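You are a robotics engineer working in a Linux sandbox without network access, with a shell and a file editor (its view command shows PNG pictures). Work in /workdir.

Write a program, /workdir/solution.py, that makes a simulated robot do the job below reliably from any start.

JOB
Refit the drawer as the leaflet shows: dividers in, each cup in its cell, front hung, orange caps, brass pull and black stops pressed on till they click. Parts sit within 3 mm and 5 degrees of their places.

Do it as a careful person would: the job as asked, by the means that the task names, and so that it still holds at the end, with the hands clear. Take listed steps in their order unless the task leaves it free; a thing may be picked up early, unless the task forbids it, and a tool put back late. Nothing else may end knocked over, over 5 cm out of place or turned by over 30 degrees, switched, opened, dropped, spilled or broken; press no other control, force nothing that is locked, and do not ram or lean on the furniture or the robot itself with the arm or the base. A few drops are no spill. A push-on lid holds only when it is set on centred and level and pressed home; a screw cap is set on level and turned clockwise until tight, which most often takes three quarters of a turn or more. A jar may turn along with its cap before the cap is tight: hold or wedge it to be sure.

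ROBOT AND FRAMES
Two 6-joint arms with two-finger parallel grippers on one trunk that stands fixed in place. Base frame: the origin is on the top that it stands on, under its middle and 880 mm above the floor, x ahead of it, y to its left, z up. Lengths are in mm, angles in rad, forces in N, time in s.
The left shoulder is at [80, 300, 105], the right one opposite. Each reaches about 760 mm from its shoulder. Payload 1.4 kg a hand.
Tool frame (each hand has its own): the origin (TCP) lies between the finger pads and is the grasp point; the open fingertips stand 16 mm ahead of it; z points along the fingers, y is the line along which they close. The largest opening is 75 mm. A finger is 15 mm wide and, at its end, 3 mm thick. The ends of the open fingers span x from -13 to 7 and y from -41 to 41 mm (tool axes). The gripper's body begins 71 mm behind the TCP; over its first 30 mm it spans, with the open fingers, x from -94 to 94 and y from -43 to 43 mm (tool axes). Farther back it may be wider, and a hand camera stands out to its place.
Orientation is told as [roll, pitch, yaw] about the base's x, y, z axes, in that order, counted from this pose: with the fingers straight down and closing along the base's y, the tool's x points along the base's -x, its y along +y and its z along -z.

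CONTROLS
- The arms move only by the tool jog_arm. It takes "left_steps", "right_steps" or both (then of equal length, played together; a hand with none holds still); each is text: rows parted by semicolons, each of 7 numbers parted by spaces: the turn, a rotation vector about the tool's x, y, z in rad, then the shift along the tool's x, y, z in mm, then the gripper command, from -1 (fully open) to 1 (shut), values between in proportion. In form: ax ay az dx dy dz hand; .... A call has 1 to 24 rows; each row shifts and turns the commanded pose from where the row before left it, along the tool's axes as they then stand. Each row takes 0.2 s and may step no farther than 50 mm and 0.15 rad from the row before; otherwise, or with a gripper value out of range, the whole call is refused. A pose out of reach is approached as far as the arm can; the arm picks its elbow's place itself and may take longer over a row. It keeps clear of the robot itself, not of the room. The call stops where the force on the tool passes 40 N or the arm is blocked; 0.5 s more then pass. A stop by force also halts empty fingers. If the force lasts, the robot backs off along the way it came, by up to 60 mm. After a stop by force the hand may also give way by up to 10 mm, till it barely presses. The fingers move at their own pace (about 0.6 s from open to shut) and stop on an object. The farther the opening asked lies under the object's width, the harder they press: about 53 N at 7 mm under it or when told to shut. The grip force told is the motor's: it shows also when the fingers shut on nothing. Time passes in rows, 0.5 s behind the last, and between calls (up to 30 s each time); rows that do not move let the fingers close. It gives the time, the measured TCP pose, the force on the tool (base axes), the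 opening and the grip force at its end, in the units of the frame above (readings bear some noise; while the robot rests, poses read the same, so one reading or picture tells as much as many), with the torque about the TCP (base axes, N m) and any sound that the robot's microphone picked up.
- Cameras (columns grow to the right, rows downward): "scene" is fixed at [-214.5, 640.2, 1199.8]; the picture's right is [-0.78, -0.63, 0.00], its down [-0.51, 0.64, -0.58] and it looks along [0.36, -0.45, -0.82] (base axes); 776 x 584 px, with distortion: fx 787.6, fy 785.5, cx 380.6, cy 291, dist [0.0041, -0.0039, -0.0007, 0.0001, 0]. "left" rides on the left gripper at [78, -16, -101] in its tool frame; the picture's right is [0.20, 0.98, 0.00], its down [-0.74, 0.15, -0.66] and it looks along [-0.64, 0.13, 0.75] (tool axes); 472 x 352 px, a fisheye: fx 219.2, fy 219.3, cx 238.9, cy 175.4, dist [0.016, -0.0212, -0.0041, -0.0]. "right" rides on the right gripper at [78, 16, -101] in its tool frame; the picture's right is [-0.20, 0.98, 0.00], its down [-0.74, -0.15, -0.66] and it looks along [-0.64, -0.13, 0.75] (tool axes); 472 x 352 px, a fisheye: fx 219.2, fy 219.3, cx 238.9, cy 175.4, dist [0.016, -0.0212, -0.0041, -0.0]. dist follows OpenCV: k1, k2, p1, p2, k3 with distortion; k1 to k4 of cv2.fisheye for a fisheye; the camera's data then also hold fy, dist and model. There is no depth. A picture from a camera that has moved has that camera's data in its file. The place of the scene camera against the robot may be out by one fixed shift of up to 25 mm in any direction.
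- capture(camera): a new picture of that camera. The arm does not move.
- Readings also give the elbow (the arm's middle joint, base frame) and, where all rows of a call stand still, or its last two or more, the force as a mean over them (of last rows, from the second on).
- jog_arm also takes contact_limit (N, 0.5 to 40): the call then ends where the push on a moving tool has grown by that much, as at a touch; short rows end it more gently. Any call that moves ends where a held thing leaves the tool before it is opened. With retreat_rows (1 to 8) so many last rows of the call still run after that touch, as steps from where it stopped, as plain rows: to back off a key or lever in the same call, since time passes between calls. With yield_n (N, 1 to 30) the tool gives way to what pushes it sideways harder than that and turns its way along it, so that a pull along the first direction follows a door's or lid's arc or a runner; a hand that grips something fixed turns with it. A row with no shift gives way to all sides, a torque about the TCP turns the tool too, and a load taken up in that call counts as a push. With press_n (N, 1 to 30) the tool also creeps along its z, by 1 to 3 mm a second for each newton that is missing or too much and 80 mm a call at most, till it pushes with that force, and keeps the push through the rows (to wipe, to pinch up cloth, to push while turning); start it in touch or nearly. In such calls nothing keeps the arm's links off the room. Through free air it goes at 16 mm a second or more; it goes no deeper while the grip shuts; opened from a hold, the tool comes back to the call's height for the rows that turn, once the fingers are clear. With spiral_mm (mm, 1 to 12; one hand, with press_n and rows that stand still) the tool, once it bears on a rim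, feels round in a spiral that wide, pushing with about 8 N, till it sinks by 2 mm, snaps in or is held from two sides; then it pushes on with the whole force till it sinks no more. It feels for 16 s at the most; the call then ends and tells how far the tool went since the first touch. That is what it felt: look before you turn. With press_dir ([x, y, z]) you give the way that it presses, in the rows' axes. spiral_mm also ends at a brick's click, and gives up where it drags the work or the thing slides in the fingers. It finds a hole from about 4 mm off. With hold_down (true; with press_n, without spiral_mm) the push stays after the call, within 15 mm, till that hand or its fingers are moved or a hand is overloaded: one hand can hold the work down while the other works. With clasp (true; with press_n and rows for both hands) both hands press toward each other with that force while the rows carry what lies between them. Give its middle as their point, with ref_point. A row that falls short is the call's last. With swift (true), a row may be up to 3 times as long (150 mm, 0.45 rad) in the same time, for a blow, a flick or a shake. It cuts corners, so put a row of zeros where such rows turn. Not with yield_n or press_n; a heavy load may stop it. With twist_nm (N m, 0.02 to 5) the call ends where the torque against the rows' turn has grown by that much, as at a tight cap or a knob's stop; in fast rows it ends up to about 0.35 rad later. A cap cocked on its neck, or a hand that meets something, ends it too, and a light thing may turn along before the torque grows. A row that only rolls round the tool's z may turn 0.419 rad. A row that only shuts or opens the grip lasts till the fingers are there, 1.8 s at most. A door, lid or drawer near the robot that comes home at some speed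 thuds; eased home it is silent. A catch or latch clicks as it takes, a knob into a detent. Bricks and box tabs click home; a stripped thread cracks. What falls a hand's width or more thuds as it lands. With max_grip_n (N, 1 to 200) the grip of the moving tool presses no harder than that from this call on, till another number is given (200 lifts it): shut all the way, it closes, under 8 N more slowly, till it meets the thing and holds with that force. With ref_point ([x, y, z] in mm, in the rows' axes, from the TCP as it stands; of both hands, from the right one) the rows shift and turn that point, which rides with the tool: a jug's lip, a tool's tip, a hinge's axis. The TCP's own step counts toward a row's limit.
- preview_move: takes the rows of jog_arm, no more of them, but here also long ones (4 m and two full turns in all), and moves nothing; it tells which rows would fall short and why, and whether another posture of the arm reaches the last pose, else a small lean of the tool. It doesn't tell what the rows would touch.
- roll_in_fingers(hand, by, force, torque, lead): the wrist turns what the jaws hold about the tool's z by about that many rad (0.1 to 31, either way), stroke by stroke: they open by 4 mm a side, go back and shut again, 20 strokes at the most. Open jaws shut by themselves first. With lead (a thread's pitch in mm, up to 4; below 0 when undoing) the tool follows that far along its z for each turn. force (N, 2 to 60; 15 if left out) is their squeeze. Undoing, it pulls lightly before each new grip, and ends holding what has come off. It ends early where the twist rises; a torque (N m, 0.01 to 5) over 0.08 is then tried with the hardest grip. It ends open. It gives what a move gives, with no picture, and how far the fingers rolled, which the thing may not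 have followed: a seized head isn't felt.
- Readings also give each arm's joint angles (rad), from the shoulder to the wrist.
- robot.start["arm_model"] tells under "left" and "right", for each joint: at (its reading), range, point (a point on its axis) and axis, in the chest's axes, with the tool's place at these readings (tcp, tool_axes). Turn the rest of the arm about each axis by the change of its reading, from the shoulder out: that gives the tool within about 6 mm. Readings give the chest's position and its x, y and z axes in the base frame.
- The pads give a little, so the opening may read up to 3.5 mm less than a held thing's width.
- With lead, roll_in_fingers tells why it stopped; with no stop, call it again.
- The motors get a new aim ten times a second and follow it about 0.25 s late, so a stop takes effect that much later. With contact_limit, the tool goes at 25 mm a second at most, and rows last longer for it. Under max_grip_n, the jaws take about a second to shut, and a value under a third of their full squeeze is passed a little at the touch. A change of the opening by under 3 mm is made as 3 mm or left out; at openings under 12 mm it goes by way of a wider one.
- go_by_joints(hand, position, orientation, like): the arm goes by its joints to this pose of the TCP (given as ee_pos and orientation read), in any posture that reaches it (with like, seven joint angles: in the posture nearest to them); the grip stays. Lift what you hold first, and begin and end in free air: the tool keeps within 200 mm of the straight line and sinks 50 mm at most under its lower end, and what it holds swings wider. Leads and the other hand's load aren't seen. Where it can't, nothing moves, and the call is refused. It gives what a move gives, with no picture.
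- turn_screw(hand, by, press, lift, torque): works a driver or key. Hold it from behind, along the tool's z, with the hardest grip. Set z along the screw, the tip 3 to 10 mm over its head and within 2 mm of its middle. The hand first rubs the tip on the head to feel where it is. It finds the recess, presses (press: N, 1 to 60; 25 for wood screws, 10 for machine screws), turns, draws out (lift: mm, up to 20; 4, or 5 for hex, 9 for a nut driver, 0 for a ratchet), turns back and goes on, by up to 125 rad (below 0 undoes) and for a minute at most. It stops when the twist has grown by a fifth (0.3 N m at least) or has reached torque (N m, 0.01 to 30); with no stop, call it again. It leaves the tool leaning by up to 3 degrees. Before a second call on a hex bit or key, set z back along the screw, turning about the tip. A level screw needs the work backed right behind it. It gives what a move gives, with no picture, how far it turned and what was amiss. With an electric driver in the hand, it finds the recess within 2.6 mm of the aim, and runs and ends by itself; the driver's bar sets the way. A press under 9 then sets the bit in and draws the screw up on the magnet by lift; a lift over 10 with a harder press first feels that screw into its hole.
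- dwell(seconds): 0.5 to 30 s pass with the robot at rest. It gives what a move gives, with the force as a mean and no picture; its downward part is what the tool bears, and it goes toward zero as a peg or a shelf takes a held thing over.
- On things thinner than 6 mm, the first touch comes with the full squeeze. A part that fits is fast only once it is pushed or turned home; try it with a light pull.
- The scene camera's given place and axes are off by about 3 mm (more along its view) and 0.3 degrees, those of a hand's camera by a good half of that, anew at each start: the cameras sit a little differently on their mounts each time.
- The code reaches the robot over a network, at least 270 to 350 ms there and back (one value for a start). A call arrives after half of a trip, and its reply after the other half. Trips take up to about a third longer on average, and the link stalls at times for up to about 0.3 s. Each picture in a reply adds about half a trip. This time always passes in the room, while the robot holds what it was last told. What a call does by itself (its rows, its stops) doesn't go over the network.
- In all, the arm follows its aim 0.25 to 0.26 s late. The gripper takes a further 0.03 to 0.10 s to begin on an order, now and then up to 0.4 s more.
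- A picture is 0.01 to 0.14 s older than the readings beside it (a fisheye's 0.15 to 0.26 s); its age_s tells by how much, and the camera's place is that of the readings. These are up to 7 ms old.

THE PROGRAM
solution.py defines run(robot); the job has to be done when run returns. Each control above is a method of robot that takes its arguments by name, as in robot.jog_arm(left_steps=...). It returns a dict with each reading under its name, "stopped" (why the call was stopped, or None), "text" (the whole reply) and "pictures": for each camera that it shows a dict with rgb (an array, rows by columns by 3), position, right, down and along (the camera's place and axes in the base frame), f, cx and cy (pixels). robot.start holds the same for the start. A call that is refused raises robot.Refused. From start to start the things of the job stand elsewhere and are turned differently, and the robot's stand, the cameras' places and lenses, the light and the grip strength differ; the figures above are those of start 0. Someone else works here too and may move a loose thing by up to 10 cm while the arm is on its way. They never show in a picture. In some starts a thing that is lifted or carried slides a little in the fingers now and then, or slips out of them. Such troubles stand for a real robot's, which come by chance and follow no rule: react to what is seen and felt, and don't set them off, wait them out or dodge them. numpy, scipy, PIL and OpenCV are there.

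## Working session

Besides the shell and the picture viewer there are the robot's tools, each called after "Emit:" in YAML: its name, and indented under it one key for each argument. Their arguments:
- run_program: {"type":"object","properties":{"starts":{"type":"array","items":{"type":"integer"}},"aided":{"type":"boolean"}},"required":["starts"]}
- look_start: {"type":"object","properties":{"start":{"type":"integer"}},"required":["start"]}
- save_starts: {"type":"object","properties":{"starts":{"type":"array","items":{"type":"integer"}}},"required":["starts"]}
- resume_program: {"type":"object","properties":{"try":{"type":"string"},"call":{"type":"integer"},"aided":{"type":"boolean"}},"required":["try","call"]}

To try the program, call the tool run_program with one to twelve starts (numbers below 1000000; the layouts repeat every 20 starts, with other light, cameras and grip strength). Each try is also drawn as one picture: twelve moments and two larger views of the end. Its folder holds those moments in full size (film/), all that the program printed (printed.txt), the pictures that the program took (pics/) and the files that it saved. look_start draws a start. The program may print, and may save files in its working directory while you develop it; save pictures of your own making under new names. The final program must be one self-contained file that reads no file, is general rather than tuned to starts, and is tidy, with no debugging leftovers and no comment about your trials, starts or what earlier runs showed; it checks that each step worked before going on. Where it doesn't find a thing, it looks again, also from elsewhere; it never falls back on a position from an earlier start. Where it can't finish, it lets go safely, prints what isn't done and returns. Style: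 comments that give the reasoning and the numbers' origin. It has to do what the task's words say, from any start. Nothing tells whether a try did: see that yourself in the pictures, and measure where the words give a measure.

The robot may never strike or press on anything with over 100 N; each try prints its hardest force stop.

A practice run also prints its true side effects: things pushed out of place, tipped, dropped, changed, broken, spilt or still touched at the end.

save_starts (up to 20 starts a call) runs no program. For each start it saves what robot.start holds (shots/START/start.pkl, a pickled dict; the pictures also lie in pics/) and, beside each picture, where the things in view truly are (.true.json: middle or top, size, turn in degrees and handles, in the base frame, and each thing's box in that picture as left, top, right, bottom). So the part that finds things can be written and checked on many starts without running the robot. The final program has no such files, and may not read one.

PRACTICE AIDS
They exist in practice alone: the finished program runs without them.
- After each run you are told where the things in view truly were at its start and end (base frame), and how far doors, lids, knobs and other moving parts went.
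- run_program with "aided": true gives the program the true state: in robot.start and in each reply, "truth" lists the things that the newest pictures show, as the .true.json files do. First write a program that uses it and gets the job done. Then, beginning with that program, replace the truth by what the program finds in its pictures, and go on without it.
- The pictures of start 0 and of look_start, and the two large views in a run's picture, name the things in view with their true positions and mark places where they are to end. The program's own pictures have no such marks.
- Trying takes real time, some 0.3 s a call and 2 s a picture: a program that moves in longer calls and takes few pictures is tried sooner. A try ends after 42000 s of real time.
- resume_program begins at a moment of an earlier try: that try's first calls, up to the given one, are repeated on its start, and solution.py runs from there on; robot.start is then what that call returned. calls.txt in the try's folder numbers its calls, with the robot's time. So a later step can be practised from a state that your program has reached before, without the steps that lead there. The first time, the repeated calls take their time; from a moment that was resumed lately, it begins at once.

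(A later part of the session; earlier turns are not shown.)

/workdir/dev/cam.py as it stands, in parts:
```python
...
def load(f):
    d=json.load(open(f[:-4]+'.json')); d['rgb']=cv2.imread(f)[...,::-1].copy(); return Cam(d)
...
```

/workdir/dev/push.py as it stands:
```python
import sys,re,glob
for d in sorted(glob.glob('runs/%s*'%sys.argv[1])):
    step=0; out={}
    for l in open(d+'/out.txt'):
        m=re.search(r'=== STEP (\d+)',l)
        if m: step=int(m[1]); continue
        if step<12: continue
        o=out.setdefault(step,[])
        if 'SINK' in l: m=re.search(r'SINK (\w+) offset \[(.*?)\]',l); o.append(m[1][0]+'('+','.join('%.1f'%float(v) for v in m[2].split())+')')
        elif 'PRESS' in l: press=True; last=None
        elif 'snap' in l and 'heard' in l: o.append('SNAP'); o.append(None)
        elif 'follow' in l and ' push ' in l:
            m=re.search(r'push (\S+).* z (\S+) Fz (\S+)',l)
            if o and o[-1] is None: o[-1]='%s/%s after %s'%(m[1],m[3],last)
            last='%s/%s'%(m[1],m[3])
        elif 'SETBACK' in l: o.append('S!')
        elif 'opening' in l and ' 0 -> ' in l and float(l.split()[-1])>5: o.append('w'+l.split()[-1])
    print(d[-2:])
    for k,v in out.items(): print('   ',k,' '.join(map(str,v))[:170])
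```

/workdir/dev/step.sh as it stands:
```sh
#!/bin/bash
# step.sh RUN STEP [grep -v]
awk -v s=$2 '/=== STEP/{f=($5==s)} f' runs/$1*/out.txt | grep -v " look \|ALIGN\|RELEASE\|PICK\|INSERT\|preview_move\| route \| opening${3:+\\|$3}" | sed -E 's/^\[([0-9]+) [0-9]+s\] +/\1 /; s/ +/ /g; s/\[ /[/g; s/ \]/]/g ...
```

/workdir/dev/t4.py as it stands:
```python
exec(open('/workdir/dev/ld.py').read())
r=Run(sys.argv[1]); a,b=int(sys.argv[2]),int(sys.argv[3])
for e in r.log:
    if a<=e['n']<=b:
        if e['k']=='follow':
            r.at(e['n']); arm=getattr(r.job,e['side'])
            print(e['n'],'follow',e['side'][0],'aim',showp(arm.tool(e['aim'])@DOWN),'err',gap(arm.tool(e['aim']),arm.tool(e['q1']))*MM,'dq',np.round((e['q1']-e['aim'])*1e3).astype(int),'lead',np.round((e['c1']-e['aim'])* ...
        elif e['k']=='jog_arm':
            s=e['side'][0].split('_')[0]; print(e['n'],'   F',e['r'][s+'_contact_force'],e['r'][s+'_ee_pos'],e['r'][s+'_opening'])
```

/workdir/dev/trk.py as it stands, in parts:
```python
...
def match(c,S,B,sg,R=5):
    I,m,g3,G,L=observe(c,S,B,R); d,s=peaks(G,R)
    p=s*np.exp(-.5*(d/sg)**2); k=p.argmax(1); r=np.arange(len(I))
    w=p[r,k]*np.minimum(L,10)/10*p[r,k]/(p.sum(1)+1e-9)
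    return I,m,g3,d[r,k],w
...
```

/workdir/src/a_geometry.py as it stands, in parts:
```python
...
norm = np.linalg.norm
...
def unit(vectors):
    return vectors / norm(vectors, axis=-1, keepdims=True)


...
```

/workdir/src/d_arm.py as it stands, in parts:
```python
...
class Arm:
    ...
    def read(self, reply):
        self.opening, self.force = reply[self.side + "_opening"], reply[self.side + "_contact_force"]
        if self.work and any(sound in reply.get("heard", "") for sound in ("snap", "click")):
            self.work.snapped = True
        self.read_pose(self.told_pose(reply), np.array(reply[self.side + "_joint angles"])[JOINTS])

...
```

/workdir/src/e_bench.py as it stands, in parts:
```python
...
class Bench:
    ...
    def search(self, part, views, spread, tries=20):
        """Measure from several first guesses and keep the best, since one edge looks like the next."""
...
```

```bash
cd /workdir && W=170 bash dev/step.sh 025_start68 15 | head -40; echo; W=170 bash dev/step.sh 025_start68 16 | head -70
```

```text
784 === STEP 15 real 3045
788 grip right pick [191.6 -212.1 36.5] [0.1 -8.5 -30.] w 18 place [404.2 -121.4 106.2] [0. -8.6 60.] final
793 search 1 fit 0.6 moved [-0.9 0.7 -0.0] at [192.1 -212. 16.1] [0.1 0. -0.]
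796 SETBACK the fingers missed the black stop
800 FIND black stop
811 DETECT [192.2 -213.2 16.] [0. -0. -0.]
813 grip right pick [190.8 -212.4 36.4] [0. -8.6 -30.] w 18 place [404.2 -121.4 106.2] [0. -8.6 60.] final
818 search 1 fit 0.6 moved [-0.4 0.5 -0.] at [191.7 -212.6 16.] [0. -0. -0.]
821 SETBACK the fingers missed the black stop
825 FIND black stop
836 DETECT [191.5 -213.9 15.4] [0. -0.2 -0.]
838 grip right pick [191.5 -220.1 34.] [-0.2 -34.4 90.1] w 18 place [405. -126.2 104.4] [0. -34.4 90.] final
843 search 1 fit 0.5 moved [0.2 0.6 -0.2] at [191.8 -213.2 15.2] [-0.2 -0.2 -0.]
850 m 1 fit 0.3 moved [-0.7 0.4 0.7] at [402.3 -116.7 129.9] [-0. 0.4 -0.2]
852 m 1 fit 0.4 moved [0.4 -0.1 -0.2] at [404. -117.3 100.3] [-0.2 0.2 -0.]
854 m 1 fit 0.4 moved [0.3 -0.0 -0.0] at [404.9 -119. 102.4] [-0.1 0. 0.1]
855 r push 0 xyz [-0.2 0.7 4.2] z 93.2 Fz 5
856 r push 3 xyz [-0.1 0.5 3.5] z 92.5 Fz 8
857 m 1 fit 0.4 moved [0.4 0.1 0.3] at [405.9 -119. 93.7] [0.2 -0.5 0.]
857 SINK False offset [0.4 1. 7.8] [7.8 7.8]
861 m 1 fit 0.4 moved [0.2 -0.1 -0.3] at [406.2 -119.5 100.9] [-0. -0.3 0.]
862 r push 0 xyz [-0.2 -0.1 4.7] z 93.7 Fz 5
863 r push 3 xyz [-0.2 -0.1 4.3] z 93.3 Fz 7
864 m 1 fit 0.4 moved [0.4 0.0 0.1] at [405.5 -120. 93.8] [-0. -0.3 -0.]
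864 SINK False offset [0.0 -0.0 8.0] [8.0 8.0]
868 m 1 fit 0.4 moved [0.3 -0.1 -0.1] at [407.9 -120.5 102.6] [-0.1 -0.3 0.]
869 r push 0 xyz [0.6 -0.2 5.2] z 94.2 Fz 6
870 r push 3 xyz [0.3 -0.3 4.4] z 93.4 Fz 8
871 m 1 fit 0.4 moved [0.4 0.0 0.2] at [407.4 -119.4 94.] [0.2 -0.5 -0.1]
871 SINK False offset [0.8 0.0 8.2] [8.2 8.2]
875 m 1 fit 0.4 moved [0.3 -0.1 -0.1] at [404.5 -118.9 99.2] [-0.1 0. 0.1]
876 r push 0 xyz [-0.8 -0.7 0.6] z 89.6 Fz 1
877 m 1 fit 0.3 moved [0.0 0. 0.0] at [403.9 -119.4 89.6] [-0. 0.1 0.2]
878 r push 8 xyz [-0.9 -1.5 -0.6] z 85.2 Fz 7
878 SINK True offset [-0.9 -1.5 -0.6] [-0.6 -0.6]
882 search 1 fit 0.4 moved [0.9 -0.6 2.3] at [404.4 -121.1 87.5] [0.6 -1.5 -0.8]
882 CHECK yes
884 PRESS black stop
892 r push 0 xyz [0.1 -0.6 1.3] z 116.8 Fz 3
893 r push 6 xyz [0. -0.7 0.7] z 116.2 Fz 3

902 === STEP 16 real 3412
919 grip right pick [249.2 -306.2 37.2] [-0.2 -0.2 90.] w 18 place [93.1 98.5 20.5] [0. -0. 124.9] RELAY
924 search 1 fit 0.6 moved [-0.4 -0.5 -0.3] at [248.8 -306.7 16.3] [0.2 -0.4 -0.1]
928 SET_DOWN
933 m 1 fit 0.4 moved [-1.4 -0.3 0.1] at [93.6 98.7 23.8] [-0.2 -1.1 34.9]
934 r push 0 xyz [0.7 -0.4 6.8] z 1.8 Fz 8
938 search 1 fit 0.6 moved [-0.6 1.6 -0.0] at [93.3 99.9 -0.] [0.1 0. 34.8]
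951 grip left pick [89. 101.9 19.4] [0. -25.7 -25.2] w 18 place [402.6 124.1 105.2] [0. -25.8 -60.] final
957 search 1 fit 0.6 moved [2.9 -2.3 -0.7] at [96.3 97.5 -0.7] [-0. 0.2 34.7]
960 SETBACK the fingers missed the black stop
964 FIND black stop
975 DETECT [94.9 100. -0.1] [-0. -0. -0.]
979 grip left pick [91.7 100. 20.] [-0. -17.2 0.] w 18 place [403.4 122.8 105.8] [0. -17.2 -60.] final
985 search 1 fit 0.6 moved [0.5 -0.1 -0.7] at [95.5 99.8 -0.8] [0.1 0.1 -0.]
988 SETBACK the fingers missed the black stop
992 FIND black stop
1003 DETECT [95. 102.4 0.2] [0.1 -0.1 -0.]
1011 grip left pick [90.8 104.8 19.6] [0.1 -25.9 -30.1] w 18 place [402.6 124.1 105.2] [0. -25.8 -60.] final
1017 search 1 fit 0.5 moved [0.9 -1.0 -0.6] at [95.9 101.4 -0.4] [0.3 -0.2 0.1]
1020 SETBACK the fingers missed the black stop
1024 FIND black stop
1035 DETECT [95.5 102.2 -0.3] [-0. -0. 0.]
1043 grip left pick [97.9 106.4 19.1] [0. -25.8 -120.] w 18 place [402.6 124.1 105.2] [0. -25.8 -60.] final
1049 search 1 fit 0.6 moved [0.5 -0.1 -0.3] at [96. 102. -0.7] [0.1 -0. 0.]
1052 SETBACK the fingers missed the black stop
1056 FIND black stop
1067 DETECT [95.7 101. 0.7] [0.1 -0. 0.]
1071 grip left pick [90.3 104.1 19.3] [0.1 -34.4 -30.] w 18 place [405. 126.2 104.4] [0. -34.4 -90.] final
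1076 search 1 fit 0.6 moved [1.0 -0.1 -0.1] at [96.8 100.9 0.6] [0.1 -0.1 0.1]
1079 SETBACK the fingers missed the black stop
1083 FIND black stop
1094 DETECT [96.2 101.3 -0.7] [0. -0. 0.]
1099 grip left pick [91.4 101.3 18.7] [0. -25.8 0.] w 18 place [402.6 124.1 105.2] [0. -25.8 -60.] final
1105 search 1 fit 0.5 moved [0.4 -0.7 -0.0] at [96.6 100.6 -0.7] [0. -0. 0.]
1108 SETBACK the fingers missed the black stop
1112 FIND black stop
1123 DETECT [96.3 103. -0.4] [0.1 -0. -0.]
1131 grip left pick [90. 102.9 18.2] [0.1 -34.4 -0.1] w 18 place [405. 126.2 104.4] [0. -34.4 -90.] final
1136 search 1 fit 0.6 moved [1.5 -0.8 0.0] at [97.8 102.1 -0.3] [0.1 -0. -0.]
1139 SETBACK the fingers missed the black stop
1143 FIND black stop
1154 DETECT [95.9 103.9 -0.1] [-0. -0. -0.]
1163 grip left pick [92.8 109.3 18.5] [0. -34.4 -60.] w 18 place [401.9 125.4 104.4] [-0. -34.4 -60.] final
1169 search 1 fit 0.5 moved [0.4 -2.9 0.0] at [96.3 101. -0.] [-0. -0. 0.]
1176 m 1 fit 0.4 moved [0.1 0.0 0.0] at [400.3 117.6 128.] [0.8 0.1 0.1]
1178 m 1 fit 0.4 moved [0.4 0.2 0.0] at [402.2 116.2 100.8] [0.4 0.3 -0.1]
1180 m 1 fit 0.4 moved [0.1 0.0 0.0] at [403.4 119.7 99.7] [0.3 0.3 0.1]
1182 m 1 fit 0.4 moved [0.1 0.2 -0.1] at [406.4 121. 101.2] [-0.1 -0.2 0.1]
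1183 l push 0 xyz [-0.5 -0.9 0.7] z 89.8 Fz 2
1184 m 1 fit 0.4 moved [0.1 0.0 0.0] at [405. 119.3 89.8] [-0.1 -0.3 -0.1]
1185 <jog_arm> None heard: snap
1185 l push 8 xyz [-0.6 -0.5 -1.3] z 84.4 Fz 11
1185 SINK True offset [-0.6 -0.5 -1.3] [-1.3 -1.3]
1189 search 1 fit 0.6 moved [0.6 -0.5 0.6] at [404.9 118.9 85.1] [0.2 0.4 -0.1]
1189 CHECK yes
1191 END real 4055
```

```bash
cd /workdir && for r in runs/025*; do echo $r $(grep -h "opening . 0 ->" $r/out.txt | awk '$NF>9 && $NF<19.9 {printf "%s%s ", substr($4,1,1), $NF}'); done; python3 dev/t4.py 025_start68 958 960; python3 dev/t4.py 025_start67 752 754
```

```text
runs/025_start62 r17.8 r17.8 r15.0 r15.0 l14.9 r14.1 r14.1 l14.1
runs/025_start63 r17.8 r17.8 r14.8 r14.8 l14.8 r13.6 r13.6 l13.8
runs/025_start64 r17.7
runs/025_start65 r17.8 r17.8 r14.5 r14.5 l14.8 r14.2 r14.5 l14.2
runs/025_start66 r17.9 r17.9 r14.7 r15.0 l15.0 r14.4 r14.1 l14.1
runs/025_start67 r17.7 r17.7 r14.6 r14.6 l15.0 r13.3 r13.3 r13.3 r13.3 r13.5 r13.3 r13.3 r13.3 r13.3 r13.3 r13.3
runs/025_start68 r17.6 r17.6 r14.8 r14.8 l14.8 r13.3 r13.3 r13.7 r13.7 l13.3 l13.3 l13.3 l13.3 l13.3 l13.3 l13.3 l13.7
runs/025_start69 r17.7 r17.7
runs/025_start70 r17.7 r17.7
runs/025_start71 r17.7 r17.7 r15.0 r15.0 l15.0 r13.9 r13.9 l13.9
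runs/025_start72 r17.8 r17.8 r15.0 r15.0 l14.8 r14.2 r14.2 l14.2
runs/025_start73 r17.8 r17.8 r15.0 r14.8 l15.0 r13.8 r13.9 l13.9
958    F [-0.4, -0.2, 1.8] [84.2, 97.7, 23.9] 38.2
958 follow l aim [92.  99.6 18.7] [ -0.2 -25.7 -25.2] err [ 0.56  0.6   0.29 -0.2  -2.55 -1.3 ] dq [-1 -4  2  1  2 -3] lead [  7 -10  21   4  23   4] q [ 1.57 -0.34  2.51  0.76  1.94  1.12] er 49
959    F [-0.2, 0.0, 0.6] [82.9, 97.2, 24.0] 38.2
960    F [0.0, -0.5, 1.0] [82.9, 97.2, 24.2] 13.3
752    F [-1.0, 0.5, 0.4] [196.7, -198.6, 36.6] 38.0
752 follow r aim [ 198.1 -199.1   36.9] [  0.2  -0.2 -60. ] err [-0.32 -0.66 -0.55 -1.24  6.51  1.82] dq [-4  6 -1  2 -1 -6] lead [  0  19  11 -15   1  -4] q [ 0.38 -0.34  2.46  1.02  1.56  1.39] er 39
753    F [0.2, -0.1, -0.5] [196.3, -197.5, 36.9] 38.0
754    F [-0.1, 0.1, -0.6] [196.3, -197.5, 37.0] 13.3
```

```bash
cd /workdir && cat dev/t2.py; python3 - <<'E'
import pickle
d=pickle.load(open('runs/025_start68/log.pkl','rb'))
for e in d['log']:
    if e['k']=='capture' and e['n'] in (857,1189):
        for t in e['r']['truth']: 
            if 'stop' in t['name'] or 'drawer' in t['name']: print(e['n'],t)
E
```

```text
exec(open('/workdir/dev/ld.py').read())
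r=Run(sys.argv[1]); ims=[]; labs=[]
for n in [int(a) for a in sys.argv[2:]]:
    m=[e for e in r.log if e['k']=='measure' and n in e['views']][-1]
    r.world(m['world']); v=r.view(n); p=r.job.parts[m['part']]; a=v.arm; a.state=r.looks[n]['state']
    p.pose=m['after']; P=carry(p.pose,p.size[None]*(0,0,.5))[0]+(297,0,0)
    # start from the pads' middle
    h=inv(a.hand.pose)@p.pose; print(n,'in hand',h[:3,3],end=' '); h[1,3]=0; p.pose=a.hand.pose@h
    ray=unit(p.pose[:3,3]-v.pose[:3,3]); sp=spread_of([1.5]*3,[.003]*3); sp[:3,:3]-=(1.5**2-.1**2)*np.outer(ray,ray)
    for k in range(2): fit=r.job.measure(p,[v],sp); print('%.2f'%fit,(inv(a.hand.pose)@p.pose)[:3,3],end=' ')
    print(showp(p.pose),'seat',a.state[SEAT][:3])
    ims+=[crop(r,n,P,22,300),crop(r,n,P,22,300,[p])]; labs+=[n,n]
sheet(ims,4,labels=labs)
857 {'name': 'sage drawer front panel', 'centre': [194.0, -1.0, 74.0], 'size': [360.0, 53.0, 92.0], 'yaw': -90.0, 'tilt': 1, 'foot_top_z': [28.0, 120.0]}
857 {'name': 'rubber stop', 'centre': [250.0, -306.0, 23.0], 'size': [18.0, 18.0, 14.0], 'yaw': -90.0, 'tilt': 0, 'foot_top_z': [16.0, 30.0]}
857 {'name': 'rubber stop', 'centre': [406.0, -121.0, 102.0], 'size': [18.0, 18.0, 14.0], 'yaw': -91.0, 'tilt': 1, 'foot_top_z': [95.0, 109.0]}
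1189 {'name': 'sage drawer front panel', 'centre': [194.0, -1.0, 74.0], 'size': [360.0, 53.0, 92.0], 'yaw': -90.0, 'tilt': 1, 'foot_top_z': [28.0, 120.0]}
1189 {'name': 'rubber stop', 'centre': [404.0, 120.0, 93.0], 'size': [18.0, 18.0, 14.0], 'yaw': -57.0, 'tilt': 0, 'foot_top_z': [86.0, 100.0]}
1189 {'name': 'rubber stop', 'centre': [405.0, -120.0, 93.0], 'size': [18.0, 18.0, 14.0], 'yaw': -90.0, 'tilt': 0, 'foot_top_z': [86.0, 100.0]}
```

```bash
cd /workdir && cat > dev/t8.py <<'E'
exec(open('/workdir/dev/ld.py').read())
import glob
rows=[]
for d in sorted(glob.glob('runs/%s*'%sys.argv[1])):
    L=pickle.load(open(d+'/log.pkl','rb'))['log']; tr={e['n']:e['r'].get('truth') for e in L if e['k']=='capture'}
    lk={e['n']:e for e in L if e['k']=='look'}
    out={}
    for e in L:
        if e['k']=='measure' and e['part'] in (12,13,14,15) and len(e['views'])==1 and lk[e['views'][0]]['load']:
            p=e['after'][:3,3]+(297,0,0)
            if not 86<p[2]<108: continue
            T=[t for t in tr[e['views'][0]] or [] if ('stop' in t['name'] or 'cap' in t['name'])]
            if not T: continue
            t=min(T,key=lambda t:norm(np.array(t['centre'][:2])-p[:2])); q=np.array([*t['centre'][:2],t['foot_top_z'][0]])
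            if norm(q-p)>8: continue
            cam=lk[e['views'][0]]['pose'][:3,3]+(297,0,0)
            out.setdefault((int(p[0]>300),int(p[1]>0)),[]).append((p-q,unit(p-cam)))
    for k,v in sorted(out.items()):
        a=np.array([x[0] for x in v]); print(d[-2:],k,len(a),'est-true',a.mean(0),'sd',a.std(0),'ray',np.mean([x[1] for x in v],0))
E
python3 dev/t8.py 025
```

```text
62 (0, 0) 3 est-true [-0.09 -0.13  0.91] sd [0.16 0.28 0.28] ray [ 0.61  0.24 -0.75]
62 (0, 1) 6 est-true [-0.73  0.72 -0.2 ] sd [1.4  0.7  2.11] ray [ 0.59 -0.14 -0.67]
62 (1, 0) 3 est-true [ 0.48  0.   -1.78] sd [0.19 0.28 0.27] ray [ 0.4   0.51 -0.76]
62 (1, 1) 5 est-true [ 1.15 -1.38 -2.34] sd [0.24 0.29 0.25] ray [ 0.47 -0.59 -0.65]
63 (0, 0) 2 est-true [-0.27  0.19  0.76] sd [0.31 0.37 0.33] ray [ 0.53  0.18 -0.83]
63 (0, 1) 2 est-true [ 0.34  0.22 -0.29] sd [0.38 0.22 0.01] ray [ 0.54 -0.17 -0.83]
63 (1, 0) 9 est-true [-0.42 -0.76  0.63] sd [0.37 0.4  0.35] ray [ 0.43  0.51 -0.75]
63 (1, 1) 2 est-true [ 0.13  0.24 -0.24] sd [0.28 0.14 0.02] ray [ 0.12 -0.91 -0.39]
65 (0, 0) 3 est-true [-0.13  0.44  0.84] sd [0.25 0.31 0.34] ray [ 0.51  0.17 -0.85]
65 (0, 1) 2 est-true [ 1.34  0.04 -1.6 ] sd [0.06 0.23 0.14] ray [ 0.52 -0.18 -0.83]
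65 (1, 0) 3 est-true [ 0.24  0.44 -1.16] sd [0.17 0.1  0.38] ray [ 0.41  0.5  -0.76]
65 (1, 1) 5 est-true [ 0.48 -0.25 -1.37] sd [0.23 0.46 0.48] ray [ 0.42 -0.5  -0.76]
66 (0, 0) 3 est-true [0.1  0.03 0.6 ] sd [0.18 0.04 0.25] ray [ 0.51  0.17 -0.84]
66 (0, 1) 2 est-true [-0.69 -0.46 -0.01] sd [0.47 0.16 0.14] ray [ 0.51 -0.17 -0.85]
66 (1, 0) 3 est-true [-0.86  0.13 -0.2 ] sd [0.6  0.11 0.33] ray [ 0.46  0.59 -0.66]
66 (1, 1) 9 est-true [-0.76 -0.15 -0.25] sd [0.27 0.32 0.4 ] ray [ 0.42 -0.51 -0.75]
67 (0, 0) 2 est-true [-0.14 -0.06  0.8 ] sd [0.13 0.09 0.45] ray [ 0.5   0.17 -0.85]
67 (0, 1) 2 est-true [-0.79  0.02  0.71] sd [0.32 0.04 0.05] ray [ 0.61 -0.23 -0.76]
68 (0, 0) 8 est-true [-1.73 -0.23  1.52] sd [0.64 0.71 0.35] ray [ 0.51  0.18 -0.84]
68 (0, 1) 2 est-true [0.1  0.61 0.35] sd [0.44 0.1  0.19] ray [ 0.52 -0.18 -0.83]
68 (1, 0) 9 est-true [-0.41  1.66 -1.06] sd [0.35 0.29 0.35] ray [ 0.11  0.9  -0.42]
68 (1, 1) 4 est-true [ 0.75 -0.44 -0.36] sd [0.35 0.3  0.25] ray [ 0.55 -0.73 -0.41]
71 (0, 0) 2 est-true [0.29 0.25 0.18] sd [0.08 0.37 0.19] ray [ 0.62  0.23 -0.75]
71 (0, 1) 2 est-true [0.75 0.45 0.32] sd [0.29 0.65 0.07] ray [ 0.61 -0.23 -0.75]
71 (1, 0) 9 est-true [ 0.43  0.59 -0.27] sd [0.32 0.39 0.37] ray [ 0.49  0.6  -0.63]
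71 (1, 1) 10 est-true [ 0.02 -0.25 -0.23] sd [0.29 0.32 0.3 ] ray [ 0.47 -0.6  -0.65]
72 (0, 0) 2 est-true [0.04 0.13 1.04] sd [0.37 0.11 0.29] ray [ 0.53  0.17 -0.83]
72 (0, 1) 2 est-true [-0.18  0.52  0.89] sd [0.48 0.12 0.14] ray [ 0.53 -0.18 -0.83]
72 (1, 0) 3 est-true [ 1.16  0.63 -1.99] sd [0.08 0.63 0.36] ray [ 0.43  0.5  -0.75]
72 (1, 1) 3 est-true [0.26 0.45 0.08] sd [0.43 0.13 0.45] ray [ 0.48 -0.6  -0.64]
73 (0, 0) 2 est-true [0.15 0.21 0.46] sd [0.62 0.08 0.08] ray [ 0.61  0.23 -0.76]
73 (0, 1) 3 est-true [0.13 0.16 0.59] sd [0.08 0.02 0.31] ray [ 0.62 -0.23 -0.75]
73 (1, 0) 20 est-true [-0.5  -0.07 -0.01] sd [0.64 0.45 0.31] ray [ 0.47  0.6  -0.65]
73 (1, 1) 8 est-true [ 0.4  -0.61 -0.45] sd [0.24 0.27 0.35] ray [ 0.48 -0.59 -0.65]
```

```bash
cd /workdir && cat > dev/t9.py <<'E'
exec(open('/workdir/dev/ld.py').read())
import glob,re
for d in sorted(glob.glob('runs/%s*'%sys.argv[1])):
    L=pickle.load(open(d+'/log.pkl','rb'))['log']; tr={e['n']:e['r'].get('truth') for e in L if e['k']=='capture'}
    ms=[e for e in L if e['k']=='measure']
    step=0; out={}
    for l in open(d+'/out.txt'):
        m=re.search(r'=== STEP (\d+)',l)
        if m: step=int(m[1])
        m=re.match(r'\[(\d+) .*SINK (\w+)',l)
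        if m and step in (12,13,15,16):
            n=int(m[1]); e=[e for e in ms if e['n']<=n][-1]; p=e['after'][:3,3]+(297,0,0)
            T=[t for t in tr[e['views'][0]] or [] if ('stop' in t['name'] or 'cap' in t['name'])]
            t=min(T,key=lambda t:norm(np.array(t['centre'][:2])-p[:2])); g=np.array([405 if step>14 else 210,(120 if step>14 else 126)*(1 if step in (13,16) else -1)])
            out.setdefault(step,[]).append('%s(%d,%d,%d t%d)'%(m[2][0],*(t['centre'][:2]-g),t['foot_top_z'][0],t['tilt']))
        m=re.match(r'\[(\d+) .*CHECK',l)
    last={}
    for n,T in tr.items():
        for t in T or []:
            if ('stop' in t['name'] or 'cap' in t['name']) and 80<t['foot_top_z'][0]<90: last[t['centre'][0]>300,t['centre'][1]>0]=t['centre']
    print(d[-2:],last.values())
    for k,v in out.items(): print('   ',k,' '.join(v))
E
python3 dev/t9.py 025
```

```text
62 dict_values([[210.0, -126.0, 97.0], [210.0, 126.0, 97.0], [404.0, -119.0, 93.0], [404.0, 121.0, 93.0]])
    12 T(0,0,93 t0)
    13 F(2,-2,99 t1) T(0,0,93 t0)
    15 T(-1,0,93 t1)
    16 F(0,2,95 t1) T(-1,1,93 t1)
63 dict_values([[210.0, -126.0, 97.0], [210.0, 126.0, 97.0], [404.0, -120.0, 93.0], [404.0, 120.0, 94.0]])
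    12 T(1,0,92 t0)
    13 T(0,0,91 t0)
    15 F(2,0,95 t1) F(2,0,95 t1) F(0,2,95 t1) T(-1,0,87 t0)
    16 T(-1,0,89 t1)
64 dict_values([])
65 dict_values([[210.0, -126.0, 97.0], [210.0, 126.0, 97.0], [404.0, -120.0, 93.0], [404.0, 120.0, 94.0]])
    12 T(1,0,90 t1)
    13 T(0,0,95 t1)
    15 T(0,0,93 t1)
    16 F(1,1,95 t1) T(-1,0,89 t0)
66 dict_values([[210.0, -126.0, 97.0], [211.0, 126.0, 97.0], [405.0, -120.0, 93.0], [405.0, 120.0, 94.0]])
    12 T(0,0,92 t0)
    13 T(1,1,92 t2)
    15 T(-1,0,88 t0)
    16 F(2,2,95 t1) T(-1,0,87 t0)
67 dict_values([[210.0, -126.0, 97.0], [210.0, 126.0, 97.0]])
    12 T(0,0,93 t0)
    13 T(1,0,91 t1)
68 dict_values([[211.0, -127.0, 97.0], [210.0, 125.0, 97.0], [405.0, -120.0, 93.0], [404.0, 120.0, 93.0]])
    12 F(1,-2,99 t1) T(1,0,92 t1)
    13 T(1,-1,94 t0)
    15 F(1,-1,95 t1) F(1,-2,95 t1) F(3,-1,95 t1) T(0,-1,90 t0)
    16 T(-1,0,90 t1)
69 dict_values([])
70 dict_values([])
71 dict_values([[210.0, -126.0, 97.0], [210.0, 126.0, 97.0], [404.0, -120.0, 93.0], [404.0, 120.0, 94.0]])
    12 T(0,0,92 t0)
    13 T(0,0,92 t0)
    15 F(1,-1,95 t0) F(1,-1,95 t0) F(-1,0,93 t0) T(-1,0,92 t0)
    16 F(1,1,95 t1) F(1,1,95 t1) F(0,2,95 t1) T(-1,0,90 t0)
72 dict_values([[210.0, -126.0, 97.0], [210.0, 126.0, 97.0], [404.0, -120.0, 93.0], [404.0, 120.0, 94.0]])
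    12 T(0,-1,93 t1)
    13 T(0,0,92 t0)
    15 T(-1,-1,93 t1)
    16 T(-1,0,88 t1)
73 dict_values([[210.0, -126.0, 97.0], [210.0, 126.0, 97.0], [404.0, -120.0, 93.0], [405.0, 120.0, 94.0]])
    12 T(1,0,92 t0)
    13 T(0,0,92 t0)
    15 F(1,-1,95 t1) F(2,0,95 t1) F(-1,0,93 t0) F(1,-2,95 t1) F(3,0,95 t1) F(2,1,95 t0) F(1,-1,95 t0) F(1,-1,95 t1) T(-1,0,88 t0)
    16 F(1,2,95 t1) F(1,1,95 t1) F(1,2,95 t1) T(-1,1,89 t1)
```

```bash
cd /workdir && python3 dev/push.py 025; W=170 bash dev/step.sh 025_start62 13 | tail -n +18 | head -90
```

```text
62
    12 w15.0 T(-0.1,0.0,2.3) SNAP 26/22 after 22/19
    13 w15.0 S! w14.9 F(1.7,-1.1,11.2) T(-0.6,1.2,2.5) SNAP 26/18 after 22/15
    14 w39.8 T(0.0,0.1,1.2) SNAP 18/17 after 14/14
    15 w14.1 T(-0.6,0.4,-0.6) SNAP 38/30 after 34/24
    16 w14.1 w14.1 F(1.1,0.2,6.1) SNAP 8/10 after 3/2 T(-0.1,-0.2,-2.4)
63
    12 w14.8 T(0.0,0.3,1.9) SNAP 18/13 after 14/13
    13 w14.8 w14.8 T(1.2,0.3,0.9) SNAP 22/14 after 18/14
    14 S! w39.8 T(-0.3,-0.1,1.6) SNAP 30/22 after 26/21
    15 w13.6 F(0.8,-0.4,9.3) F(0.9,-0.0,9.4) F(-0.1,-0.3,9.7) T(-0.5,-0.3,0.8) SNAP 46/34 after 42/29
    16 w13.6 w13.8 T(-1.2,0.6,0.1) SNAP 26/16 after 22/14
64
65
    12 w14.5 T(0.3,0.1,2.2) SNAP 30/22 after 26/19
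    13 w14.5 w14.8 T(1.9,-1.0,-0.3) SNAP 38/25 after 34/23
    14 S! S! w39.8 F(2.0,-0.4,6.5) T(0.1,0.7,1.7) SNAP 38/24 after 34/22
    15 w14.2 T(-1.1,0.2,-1.1) SNAP 34/20 after 30/18
    16 w14.5 w14.2 F(1.1,-0.0,7.1) T(-0.6,-0.3,-0.8) SNAP 22/12 after 18/9
66
    12 w14.7 T(0.8,0.9,2.3) SNAP None S!
    13 w15.0 w15.0 T(0.6,0.0,1.0) SNAP 30/20 after 26/18
    14 w39.7 T(-0.3,0.5,1.5) SNAP 30/23 after 26/19
    15 w14.4 T(-1.6,-0.2,0.7) SNAP 26/19 after 22/16
    16 w14.1 w14.1 F(0.9,1.0,8.1) T(-1.2,0.1,0.6) SNAP 22/16 after 18/13
67
    12 w14.6 T(0.4,0.1,1.9) SNAP 18/20 after 14/17
    13 w14.6 w15.0 T(-0.1,0.1,2.3) SNAP 38/28 after 34/26
    14 w39.6 T(0.5,0.7,1.1) SNAP 18/18 after 14/16
    15 w13.3 S! S! S! w13.3 S! w13.3 S! w13.3 S! S! w13.5 S! w13.3 S! w13.3 S! w13.3 S! w13.3 S! w13.3 S! w13.3 S!
68
    12 w14.8 F(0.3,-1.1,11.4) SNAP 0/-5 after 3/12 T(-0.7,-0.7,1.2)
    13 w14.8 w14.8 T(1.1,-0.6,1.8) SNAP 30/20 after 26/15
    14 w40.0 T(-0.2,-0.9,1.5) SNAP 30/23 after 26/21
    15 w13.3 S! w13.3 S! w13.7 F(0.4,1.0,7.9) F(0.1,-0.0,8.1) F(0.8,0.0,8.2) T(-1.0,-1.6,-0.6) SNAP 34/26 after 30/22
    16 w13.7 w13.3 S! w13.3 S! w13.3 S! w13.3 S! w13.3 S! w13.3 S! w13.3 S! w13.7 SNAP 8/11 after 0/2 T(-0.7,-0.5,-1.4)
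69
70
71
    12 w15.0 T(-0.0,0.1,1.7) SNAP 42/30 after 38/25
    13 w15.0 w15.0 T(0.1,0.4,0.9) SNAP None S!
    14 w39.8 F(2.1,1.1,6.6) T(0.7,-0.1,1.7) SNAP 18/14 after 14/11
    15 w13.9 F(1.6,-0.6,8.7) F(1.2,-0.2,8.7) F(-0.3,-0.2,7.0) T(0.5,0.5,1.1) SNAP 22/14 after 18/12
    16 w13.9 w13.9 F(1.1,0.2,8.8) F(0.7,0.6,8.9) F(0.3,0.8,8.8) T(-0.1,-0.3,0.2) SNAP 30/23 after 26/20
72
    12 w15.0 T(0.1,-0.1,2.4) SNAP 18/15 after 14/12
    13 w15.0 w14.8 T(0.6,0.3,2.1) SNAP 22/14 after 18/12
    14 S! S! S! S! w40.0 T(0.1,0.2,1.0) SNAP 18/18 after 14/12
    15 w14.2 T(-0.1,0.5,-1.4) SNAP 42/31 after 38/27
    16 w14.2 w14.2 T(-0.9,0.7,0.7) SNAP 34/23 after 30/20
73
    12 w15.0 T(0.2,-0.2,2.4) SNAP None S!
    13 w14.8 w15.0 T(0.5,0.0,2.1) SNAP None S!
    14 w39.6 T(-0.2,-0.2,1.8) SNAP 26/22 after 22/17
    15 w13.8 F(0.2,-1.4,9.1) F(1.6,-0.0,9.2) F(0.2,-0.5,7.5) F(1.5,-0.9,9.2) F(1.2,0.1,9.1) F(0.9,0.2,9.2) S! F(0.9,-0.9,8.7) F(0.5,-0.7,8.8) T(-1.1,-1.6,0.4) SNAP 30/21 after 2
    16 w13.9 w13.9 F(0.9,1.0,8.3) F(1.0,0.3,8.6) F(1.4,-0.0,8.7) T(0.5,-0.7,0.2) SNAP 26/19 after 22/16
731 m 1 fit 0.3 moved [0.1 0.5 -0.0] at [210.8 125.8 103.8] [-0. 0.2 120.1]
732 l push 0 xyz [0.7 -0.7 6.2] z 99.3 Fz 7
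733 l push 3 xyz [1. -1. 6.2] z 99.3 Fz 12
734 m 1 fit 0.4 moved [0.1 -0.1 0.2] at [211.8 124.7 99.8] [-0.3 1.1 119.9]
734 SINK False offset [1.7 -1.1 11.1] [11.1 11.1]
738 m 1 fit 0.3 moved [-0.0 -0.0 0.] at [209.9 126.5 101.7] [0.1 -0.6 120.1]
739 l push 0 xyz [-0. 0.3 1.] z 94.1 Fz 1
740 m 1 fit 0.3 moved [0. 0.0 -0.0] at [209.9 126.7 94.] [-0.1 0.1 120.]
741 l push 8 xyz [-0.6 1.2 2.5] z 91.1 Fz 12
741 SINK True offset [-0.5 1.2 2.4] [2.4 2.4]
745 search 1 fit 0.4 moved [-1.2 0.7 2.5] at [208.1 128. 93.6] [-1.3 1. 120.6]
748 search 2 fit 0.4 moved [2.3 -2.0 -2.5] at [210.5 125.9 91.1] [-1.3 0.9 120.6]
748 CHECK yes
750 PRESS orange cap
758 l push 0 xyz [-0.1 0. 0.5] z 121.0 Fz 1
759 l push 6 xyz [-0.5 0.3 -0.5] z 120.0 Fz 4
760 l push 10 xyz [-0.5 0.4 -0.6] z 119.9 Fz 6
761 l push 14 xyz [-0.7 0.6 -0.9] z 119.6 Fz 9
762 l push 18 xyz [-0.9 0.8 -1.9] z 118.7 Fz 14
763 l push 22 xyz [-0.8 0.7 -1.8] z 118.7 Fz 15
764 <jog_arm> None heard: snap
764 l push 26 xyz [-0.6 0.4 -1.8] z 118.7 Fz 18
```

```bash
cd /workdir && W=170 bash dev/step.sh 025_start62 13 | head -18;  W=170 bash dev/step.sh 025_start62 12 | tail -n 95 | awk 'NR<100' | cut -c1-110; echo;  W=170 bash dev/step.sh 025_start73 12 | cut -c1-140
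```

```text
674 === STEP 13 real 2878
683 grip right pick [249.4 -213.1 36.9] [0. -0.1 -0.] w 16 place [99.1 59.8 20.5] [0. -0. 122.5] RELAY
688 search 1 fit 0.5 moved [0.1 -0.0 0.2] at [249.6 -213.1 16.6] [0.1 -0.2 -0.1]
692 SET_DOWN
695 <jog_arm> None heard: pop
697 m 1 fit 0.3 moved [-0.9 0.7 0.5] at [154.1 60.5 104.1] [-16.5 5. 123.4]
698 <jog_arm> stopped in row 21 (right hand): the force on the tool passed its limit at 41 N (the readings are from after the stop); the commanded pose is now the md one 
698 SETBACK the right arm stopped: stopped in row 21 (right hand): the force on the tool passed its limit at 41 N (the readings are from after the stop); the commanded po
700 grip right pick [141.9 60. 117.8] [-17.1 6.3 122.6] w 16 place [92. 79.4 18.9] [-0. -0.1 100.7] RELAY
700 SET_DOWN
705 m 1 fit 0.5 moved [-0.1 -0.0 -0.0] at [86.1 80.5 12.2] [0.8 -0.1 100.9]
706 r push 0 xyz [-5.7 -0.3 5.4] z 0.4 Fz 12
710 search 1 fit 0.5 moved [1.2 -1.1 -0.0] at [87.2 79. -0.] [-0. -0. 101.]
714 grip left pick [85.1 81.5 20.] [0. -17.2 -49.] w 16 place [207.2 127.6 108.6] [0. -17.2 -30.] final
720 search 1 fit 0.5 moved [-1.5 0.1 0.4] at [85.7 79.1 0.4] [-0.2 -0.1 101.1]
727 m 1 fit 0.4 moved [-0.0 0.1 -0.1] at [211.7 124.4 131.] [-0.1 0.1 120.6]
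729 m 1 fit 0.3 moved [0.5 0.4 0.4] at [212.1 125.1 104.5] [-0.1 0.1 120.1]
731 m 1 fit 0.3 moved [0.1 0.5 -0.0] at [210.8 125.8 103.8] [-0. 0.2 120.1]
512 === STEP 12 real 2218
533 grip right pick [248.2 -258.9 36.9] [-0. -8.7 -0.] w 16 place [208.6 -126.8 109.] [0. -8.6 30.] final
538 search 1 fit 0.5 moved [-0.7 -0.3 0.6] at [249.1 -259.2 17.2] [-0.3 -0.2 0.]
545 m 1 fit 0.3 moved [-0.4 0.0 -0.3] at [209. -123.2 129.9] [0.6 0.3 29.8]
547 m 1 fit 0.4 moved [0.7 -0.2 0.5] at [212.7 -126.5 106.6] [0.2 -0.5 30.]
549 m 1 fit 0.4 moved [0.3 -0.1 0.2] at [211.1 -125.1 102.2] [-0.2 0.2 30.]
550 r push 0 xyz [-0.1 -0.1 1.] z 94.0 Fz 1
551 m 1 fit 0.4 moved [-0.1 0.3 -0.0] at [209.9 -125.8 93.9] [0. -0.3 30.1]
552 r push 8 xyz [-0.1 0. 2.3] z 90.9 Fz 13
552 SINK True offset [-0.1 0.0 2.2] [2.2 2.2]
556 search 1 fit 0.4 moved [0.2 0.7 1.1] at [210.1 -125.2 92.] [0.1 -0.1 30.1]
556 CHECK yes
558 PRESS orange cap
566 r push 0 xyz [0.5 -0.5 1.4] z 121.9 Fz 4
567 r push 6 xyz [0.4 -0.4 1.2] z 121.7 Fz 9
568 r push 10 xyz [0.2 -0.7 0.9] z 121.4 Fz 12
569 r push 14 xyz [-0.2 -1.3 -0.] z 120.5 Fz 16
570 r push 18 xyz [-0.2 -1.2 -0.1] z 120.4 Fz 16
571 r push 22 xyz [-0.2 -1.3 -0.5] z 120.0 Fz 19
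572 r push 26 xyz [-0.2 -1.2 -1.2] z 119.3 Fz 23
573 r push 30 xyz [-1. -1.7 -1.6] z 118.9 Fz 25
574 r push 34 xyz [-0.3 -0.9 -2.9] z 117.6 Fz 27
575 r push 38 xyz [-1.4 -1.8 -4.5] z 116.0 Fz 31
576 r push 42 xyz [-1.4 -1.9 -4.7] z 115.8 Fz 31
577 r push 46 xyz [-1.6 -2.1 -4.9] z 115.6 Fz 34
578 r push 50 xyz [-1.5 -2. -5.] z 115.5 Fz 37
581 search 1 fit 0.3 moved [1.1 -0.4 2.9] at [211.2 -126.4 91.5] [-0.8 -0.8 28.8]
581 CHECK yes
583 PRESS orange cap
591 r push 0 xyz [-0.7 -0.1 1.6] z 122.1 Fz 4
592 r push 6 xyz [-1. -0.3 1.] z 121.5 Fz 10
593 r push 10 xyz [-1.4 -0.8 0.5] z 121.0 Fz 13
594 r push 14 xyz [-1.5 -0.9 0.2] z 120.7 Fz 17
595 r push 18 xyz [-1.5 -1. -0.1] z 120.4 Fz 16
596 r push 22 xyz [-1.5 -1.1 -0.2] z 120.3 Fz 18
597 r push 26 xyz [-1.5 -1.1 -0.7] z 119.9 Fz 22
598 r push 30 xyz [-1.3 -1.1 -2.4] z 118.1 Fz 23
599 r push 34 xyz [-1.3 -1.1 -2.5] z 118.0 Fz 24
600 r push 38 xyz [-1.7 -1.6 -3.6] z 116.9 Fz 27
601 r push 42 xyz [-2. -2.2 -4.5] z 116.0 Fz 31
602 r push 46 xyz [-2.2 -2.4 -5.] z 115.6 Fz 36
603 r push 50 xyz [-2.3 -2.4 -5.1] z 115.5 Fz 37
606 search 1 fit 0.3 moved [1.0 0.7 1.4] at [211.1 -125.3 90.] [1.4 0.6 30.]
606 CHECK yes
608 PRESS orange cap
616 r push 0 xyz [1.3 -0.3 1.5] z 122.0 Fz 7
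617 r push 6 xyz [0.2 -0.9 1.2] z 121.7 Fz 8
618 r push 10 xyz [0.8 0. 0.4] z 121.0 Fz 12
619 r push 14 xyz [0.8 0. 0.4] z 121.0 Fz 13
620 r push 18 xyz [0.2 -0.8 -0.4] z 120.1 Fz 18
621 r push 22 xyz [0.9 0.1 -0.7] z 119.8 Fz 19
622 r push 26 xyz [-0.3 -1.4 -1.4] z 119.1 Fz 22
623 r push 30 xyz [0.2 -0.8 -2.5] z 118.0 Fz 22
624 r push 34 xyz [0.3 -0.7 -2.4] z 118.2 Fz 24
625 r push 38 xyz [-0.5 -1.3 -4.2] z 116.3 Fz 26
626 r push 42 xyz [-0.7 -1.5 -4.4] z 116.1 Fz 30
627 r push 46 xyz [-1. -1.5 -4.6] z 115.9 Fz 32
628 r push 50 xyz [-1. -1.6 -4.9] z 115.6 Fz 37
631 search 1 fit 0.4 moved [0.9 1.7 0.3] at [211. -124.3 88.9] [-1.4 -1.2 30.7]
631 CHECK yes
633 PRESS orange cap
641 r push 0 xyz [0.6 -0.1 2.2] z 122.7 Fz 3
642 r push 6 xyz [0.5 -0.1 1.1] z 121.6 Fz 11
643 r push 10 xyz [0.4 -0.1 1.] z 121.5 Fz 13
644 r push 14 xyz [-0.1 -0.5 0.5] z 121.0 Fz 17
645 r push 18 xyz [-0.1 -0.5 0.5] z 121.0 Fz 20
646 r push 22 xyz [-0.6 -1.1 -0.4] z 120.2 Fz 23
647 r push 26 xyz [-0.2 -0.7 -1.4] z 119.2 Fz 22
648 r push 30 xyz [-0.8 -1.3 -1.5] z 119.0 Fz 25
649 r push 34 xyz [-0.1 -0.8 -2.5] z 118.0 Fz 24
650 r push 38 xyz [-0.6 -1.4 -3.7] z 116.8 Fz 28
651 r push 42 xyz [-0.7 -1.3 -4.] z 116.5 Fz 31
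652 r push 46 xyz [-0.7 -1.4 -4.1] z 116.4 Fz 35
653 r push 50 xyz [-0.9 -1.2 -4.2] z 116.3 Fz 39
656 search 1 fit 0.5 moved [0.9 0.8 3.0] at [211. -125.2 91.7] [0. -1.3 30.7]
656 CHECK yes
658 PRESS orange cap
666 r push 0 xyz [0.9 -0.2 1.7] z 122.3 Fz 3
667 r push 6 xyz [1. -0.1 1.3] z 121.9 Fz 11
668 r push 10 xyz [0.6 0. 1.] z 121.6 Fz 15
669 r push 14 xyz [0.5 -0.1 0.8] z 121.4 Fz 17
670 r push 18 xyz [0.3 -0.3 0.6] z 121.2 Fz 19
671 r push 22 xyz [0.4 -0.4 0.6] z 121.2 Fz 19
672 <jog_arm> None heard: snap
672 r push 26 xyz [0.8 -0.2 -0.5] z 120.1 Fz 22

507 === STEP 12 real 2310
519 grip right pick [248.1 -213.2 36.5] [0. -8.6 -0.] w 16 place [208.6 -126.8 109.] [0. -8.6 30.] final
524 search 1 fit 0.6 moved [-0.3 0.0 0.5] at [249.5 -213.2 16.7] [0.3 -0.3 0.]
531 m 1 fit 0.2 moved [0.0 -0.3 -0.0] at [210.4 -127.3 130.3] [-0.1 -0.1 29.4]
533 m 1 fit 0.5 moved [0.5 -0.2 0.3] at [209.8 -126.9 105.5] [-0. -0.2 30.3]
534 r push 0 xyz [0.4 0.2 -0.5] z 92.5 Fz 2
535 m 1 fit 0.5 moved [0.0 0.0 0.0] at [210.5 -125.7 92.4] [-0. 0.1 29.9]
536 r push 8 xyz [0.1 -0.2 2.4] z 91.0 Fz 9
536 SINK True offset [0.1 -0.1 2.4] [2.4 2.4]
540 search 1 fit 0.5 moved [0.7 -0.1 0.7] at [211. -126.3 91.7] [0.2 -0.5 30.]
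540 CHECK yes
542 PRESS orange cap
550 r push 0 xyz [0.3 -0.6 1.6] z 122.1 Fz 6
551 r push 6 xyz [-0.6 -1.1 1.5] z 122.0 Fz 7
552 r push 10 xyz [-0.2 -0.2 0.8] z 121.3 Fz 12
553 r push 14 xyz [-0.2 -0.1 0.6] z 121.1 Fz 17
554 r push 18 xyz [-0.3 -0.9 0.1] z 120.6 Fz 16
555 r push 22 xyz [-0.6 -0.7 0.1] z 120.6 Fz 20
556 r push 26 xyz [-0.5 -0.6 -0.9] z 119.6 Fz 23
557 r push 30 xyz [-0.8 -0.9 -1.] z 119.5 Fz 25
558 r push 34 xyz [-1.7 -2.1 -2.5] z 118.0 Fz 26
559 r push 38 xyz [-1.1 -1.5 -3.5] z 117.0 Fz 26
560 r push 42 xyz [-1.2 -1.5 -4.1] z 116.4 Fz 31
561 r push 46 xyz [-1.3 -1.7 -4.4] z 116.1 Fz 34
562 r push 50 xyz [-1.5 -1.6 -4.6] z 115.9 Fz 39
565 search 1 fit 0.4 moved [1.4 -0.3 2.1] at [211.5 -126.3 90.8] [-0.1 0.8 31.6]
565 CHECK yes
567 PRESS orange cap
575 r push 0 xyz [0.2 -0.2 1.8] z 122.3 Fz 5
576 r push 6 xyz [0. -0.8 1.3] z 121.8 Fz 9
577 r push 10 xyz [-0.2 -1. 1.] z 121.5 Fz 13
578 r push 14 xyz [-0.4 -1.2 0.7] z 121.2 Fz 16
579 r push 18 xyz [-0.6 -1.4 0.3] z 120.8 Fz 19
580 r push 22 xyz [-0.5 -1.3 0.1] z 120.6 Fz 21
581 r push 26 xyz [-0.4 -1.5 -0.4] z 120.1 Fz 22
582 r push 30 xyz [-1. -2.1 -1.3] z 119.2 Fz 26
583 r push 34 xyz [-0.4 -1.5 -2.1] z 118.4 Fz 25
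584 r push 38 xyz [-1.4 -2.5 -4.1] z 116.4 Fz 30
585 r push 42 xyz [-1.5 -2.6 -4.5] z 116.1 Fz 30
586 r push 46 xyz [-1.6 -2.6 -4.6] z 116.0 Fz 34
587 r push 50 xyz [-1.7 -2.5 -4.8] z 115.8 Fz 36
588 <jog_arm> stopped in row 3 (right hand): the force on the tool passed its limit at 42 N (the readings are from after the stop); the comm
588 SETBACK the right arm stopped: stopped in row 3 (right hand): the force on the tool passed its limit at 42 N (the readings are from afte
590 search 1 fit 0.5 moved [0.4 0.7 2.0] at [210.5 -125.2 90.7] [-0. -2.1 29.3]
590 CHECK yes
```

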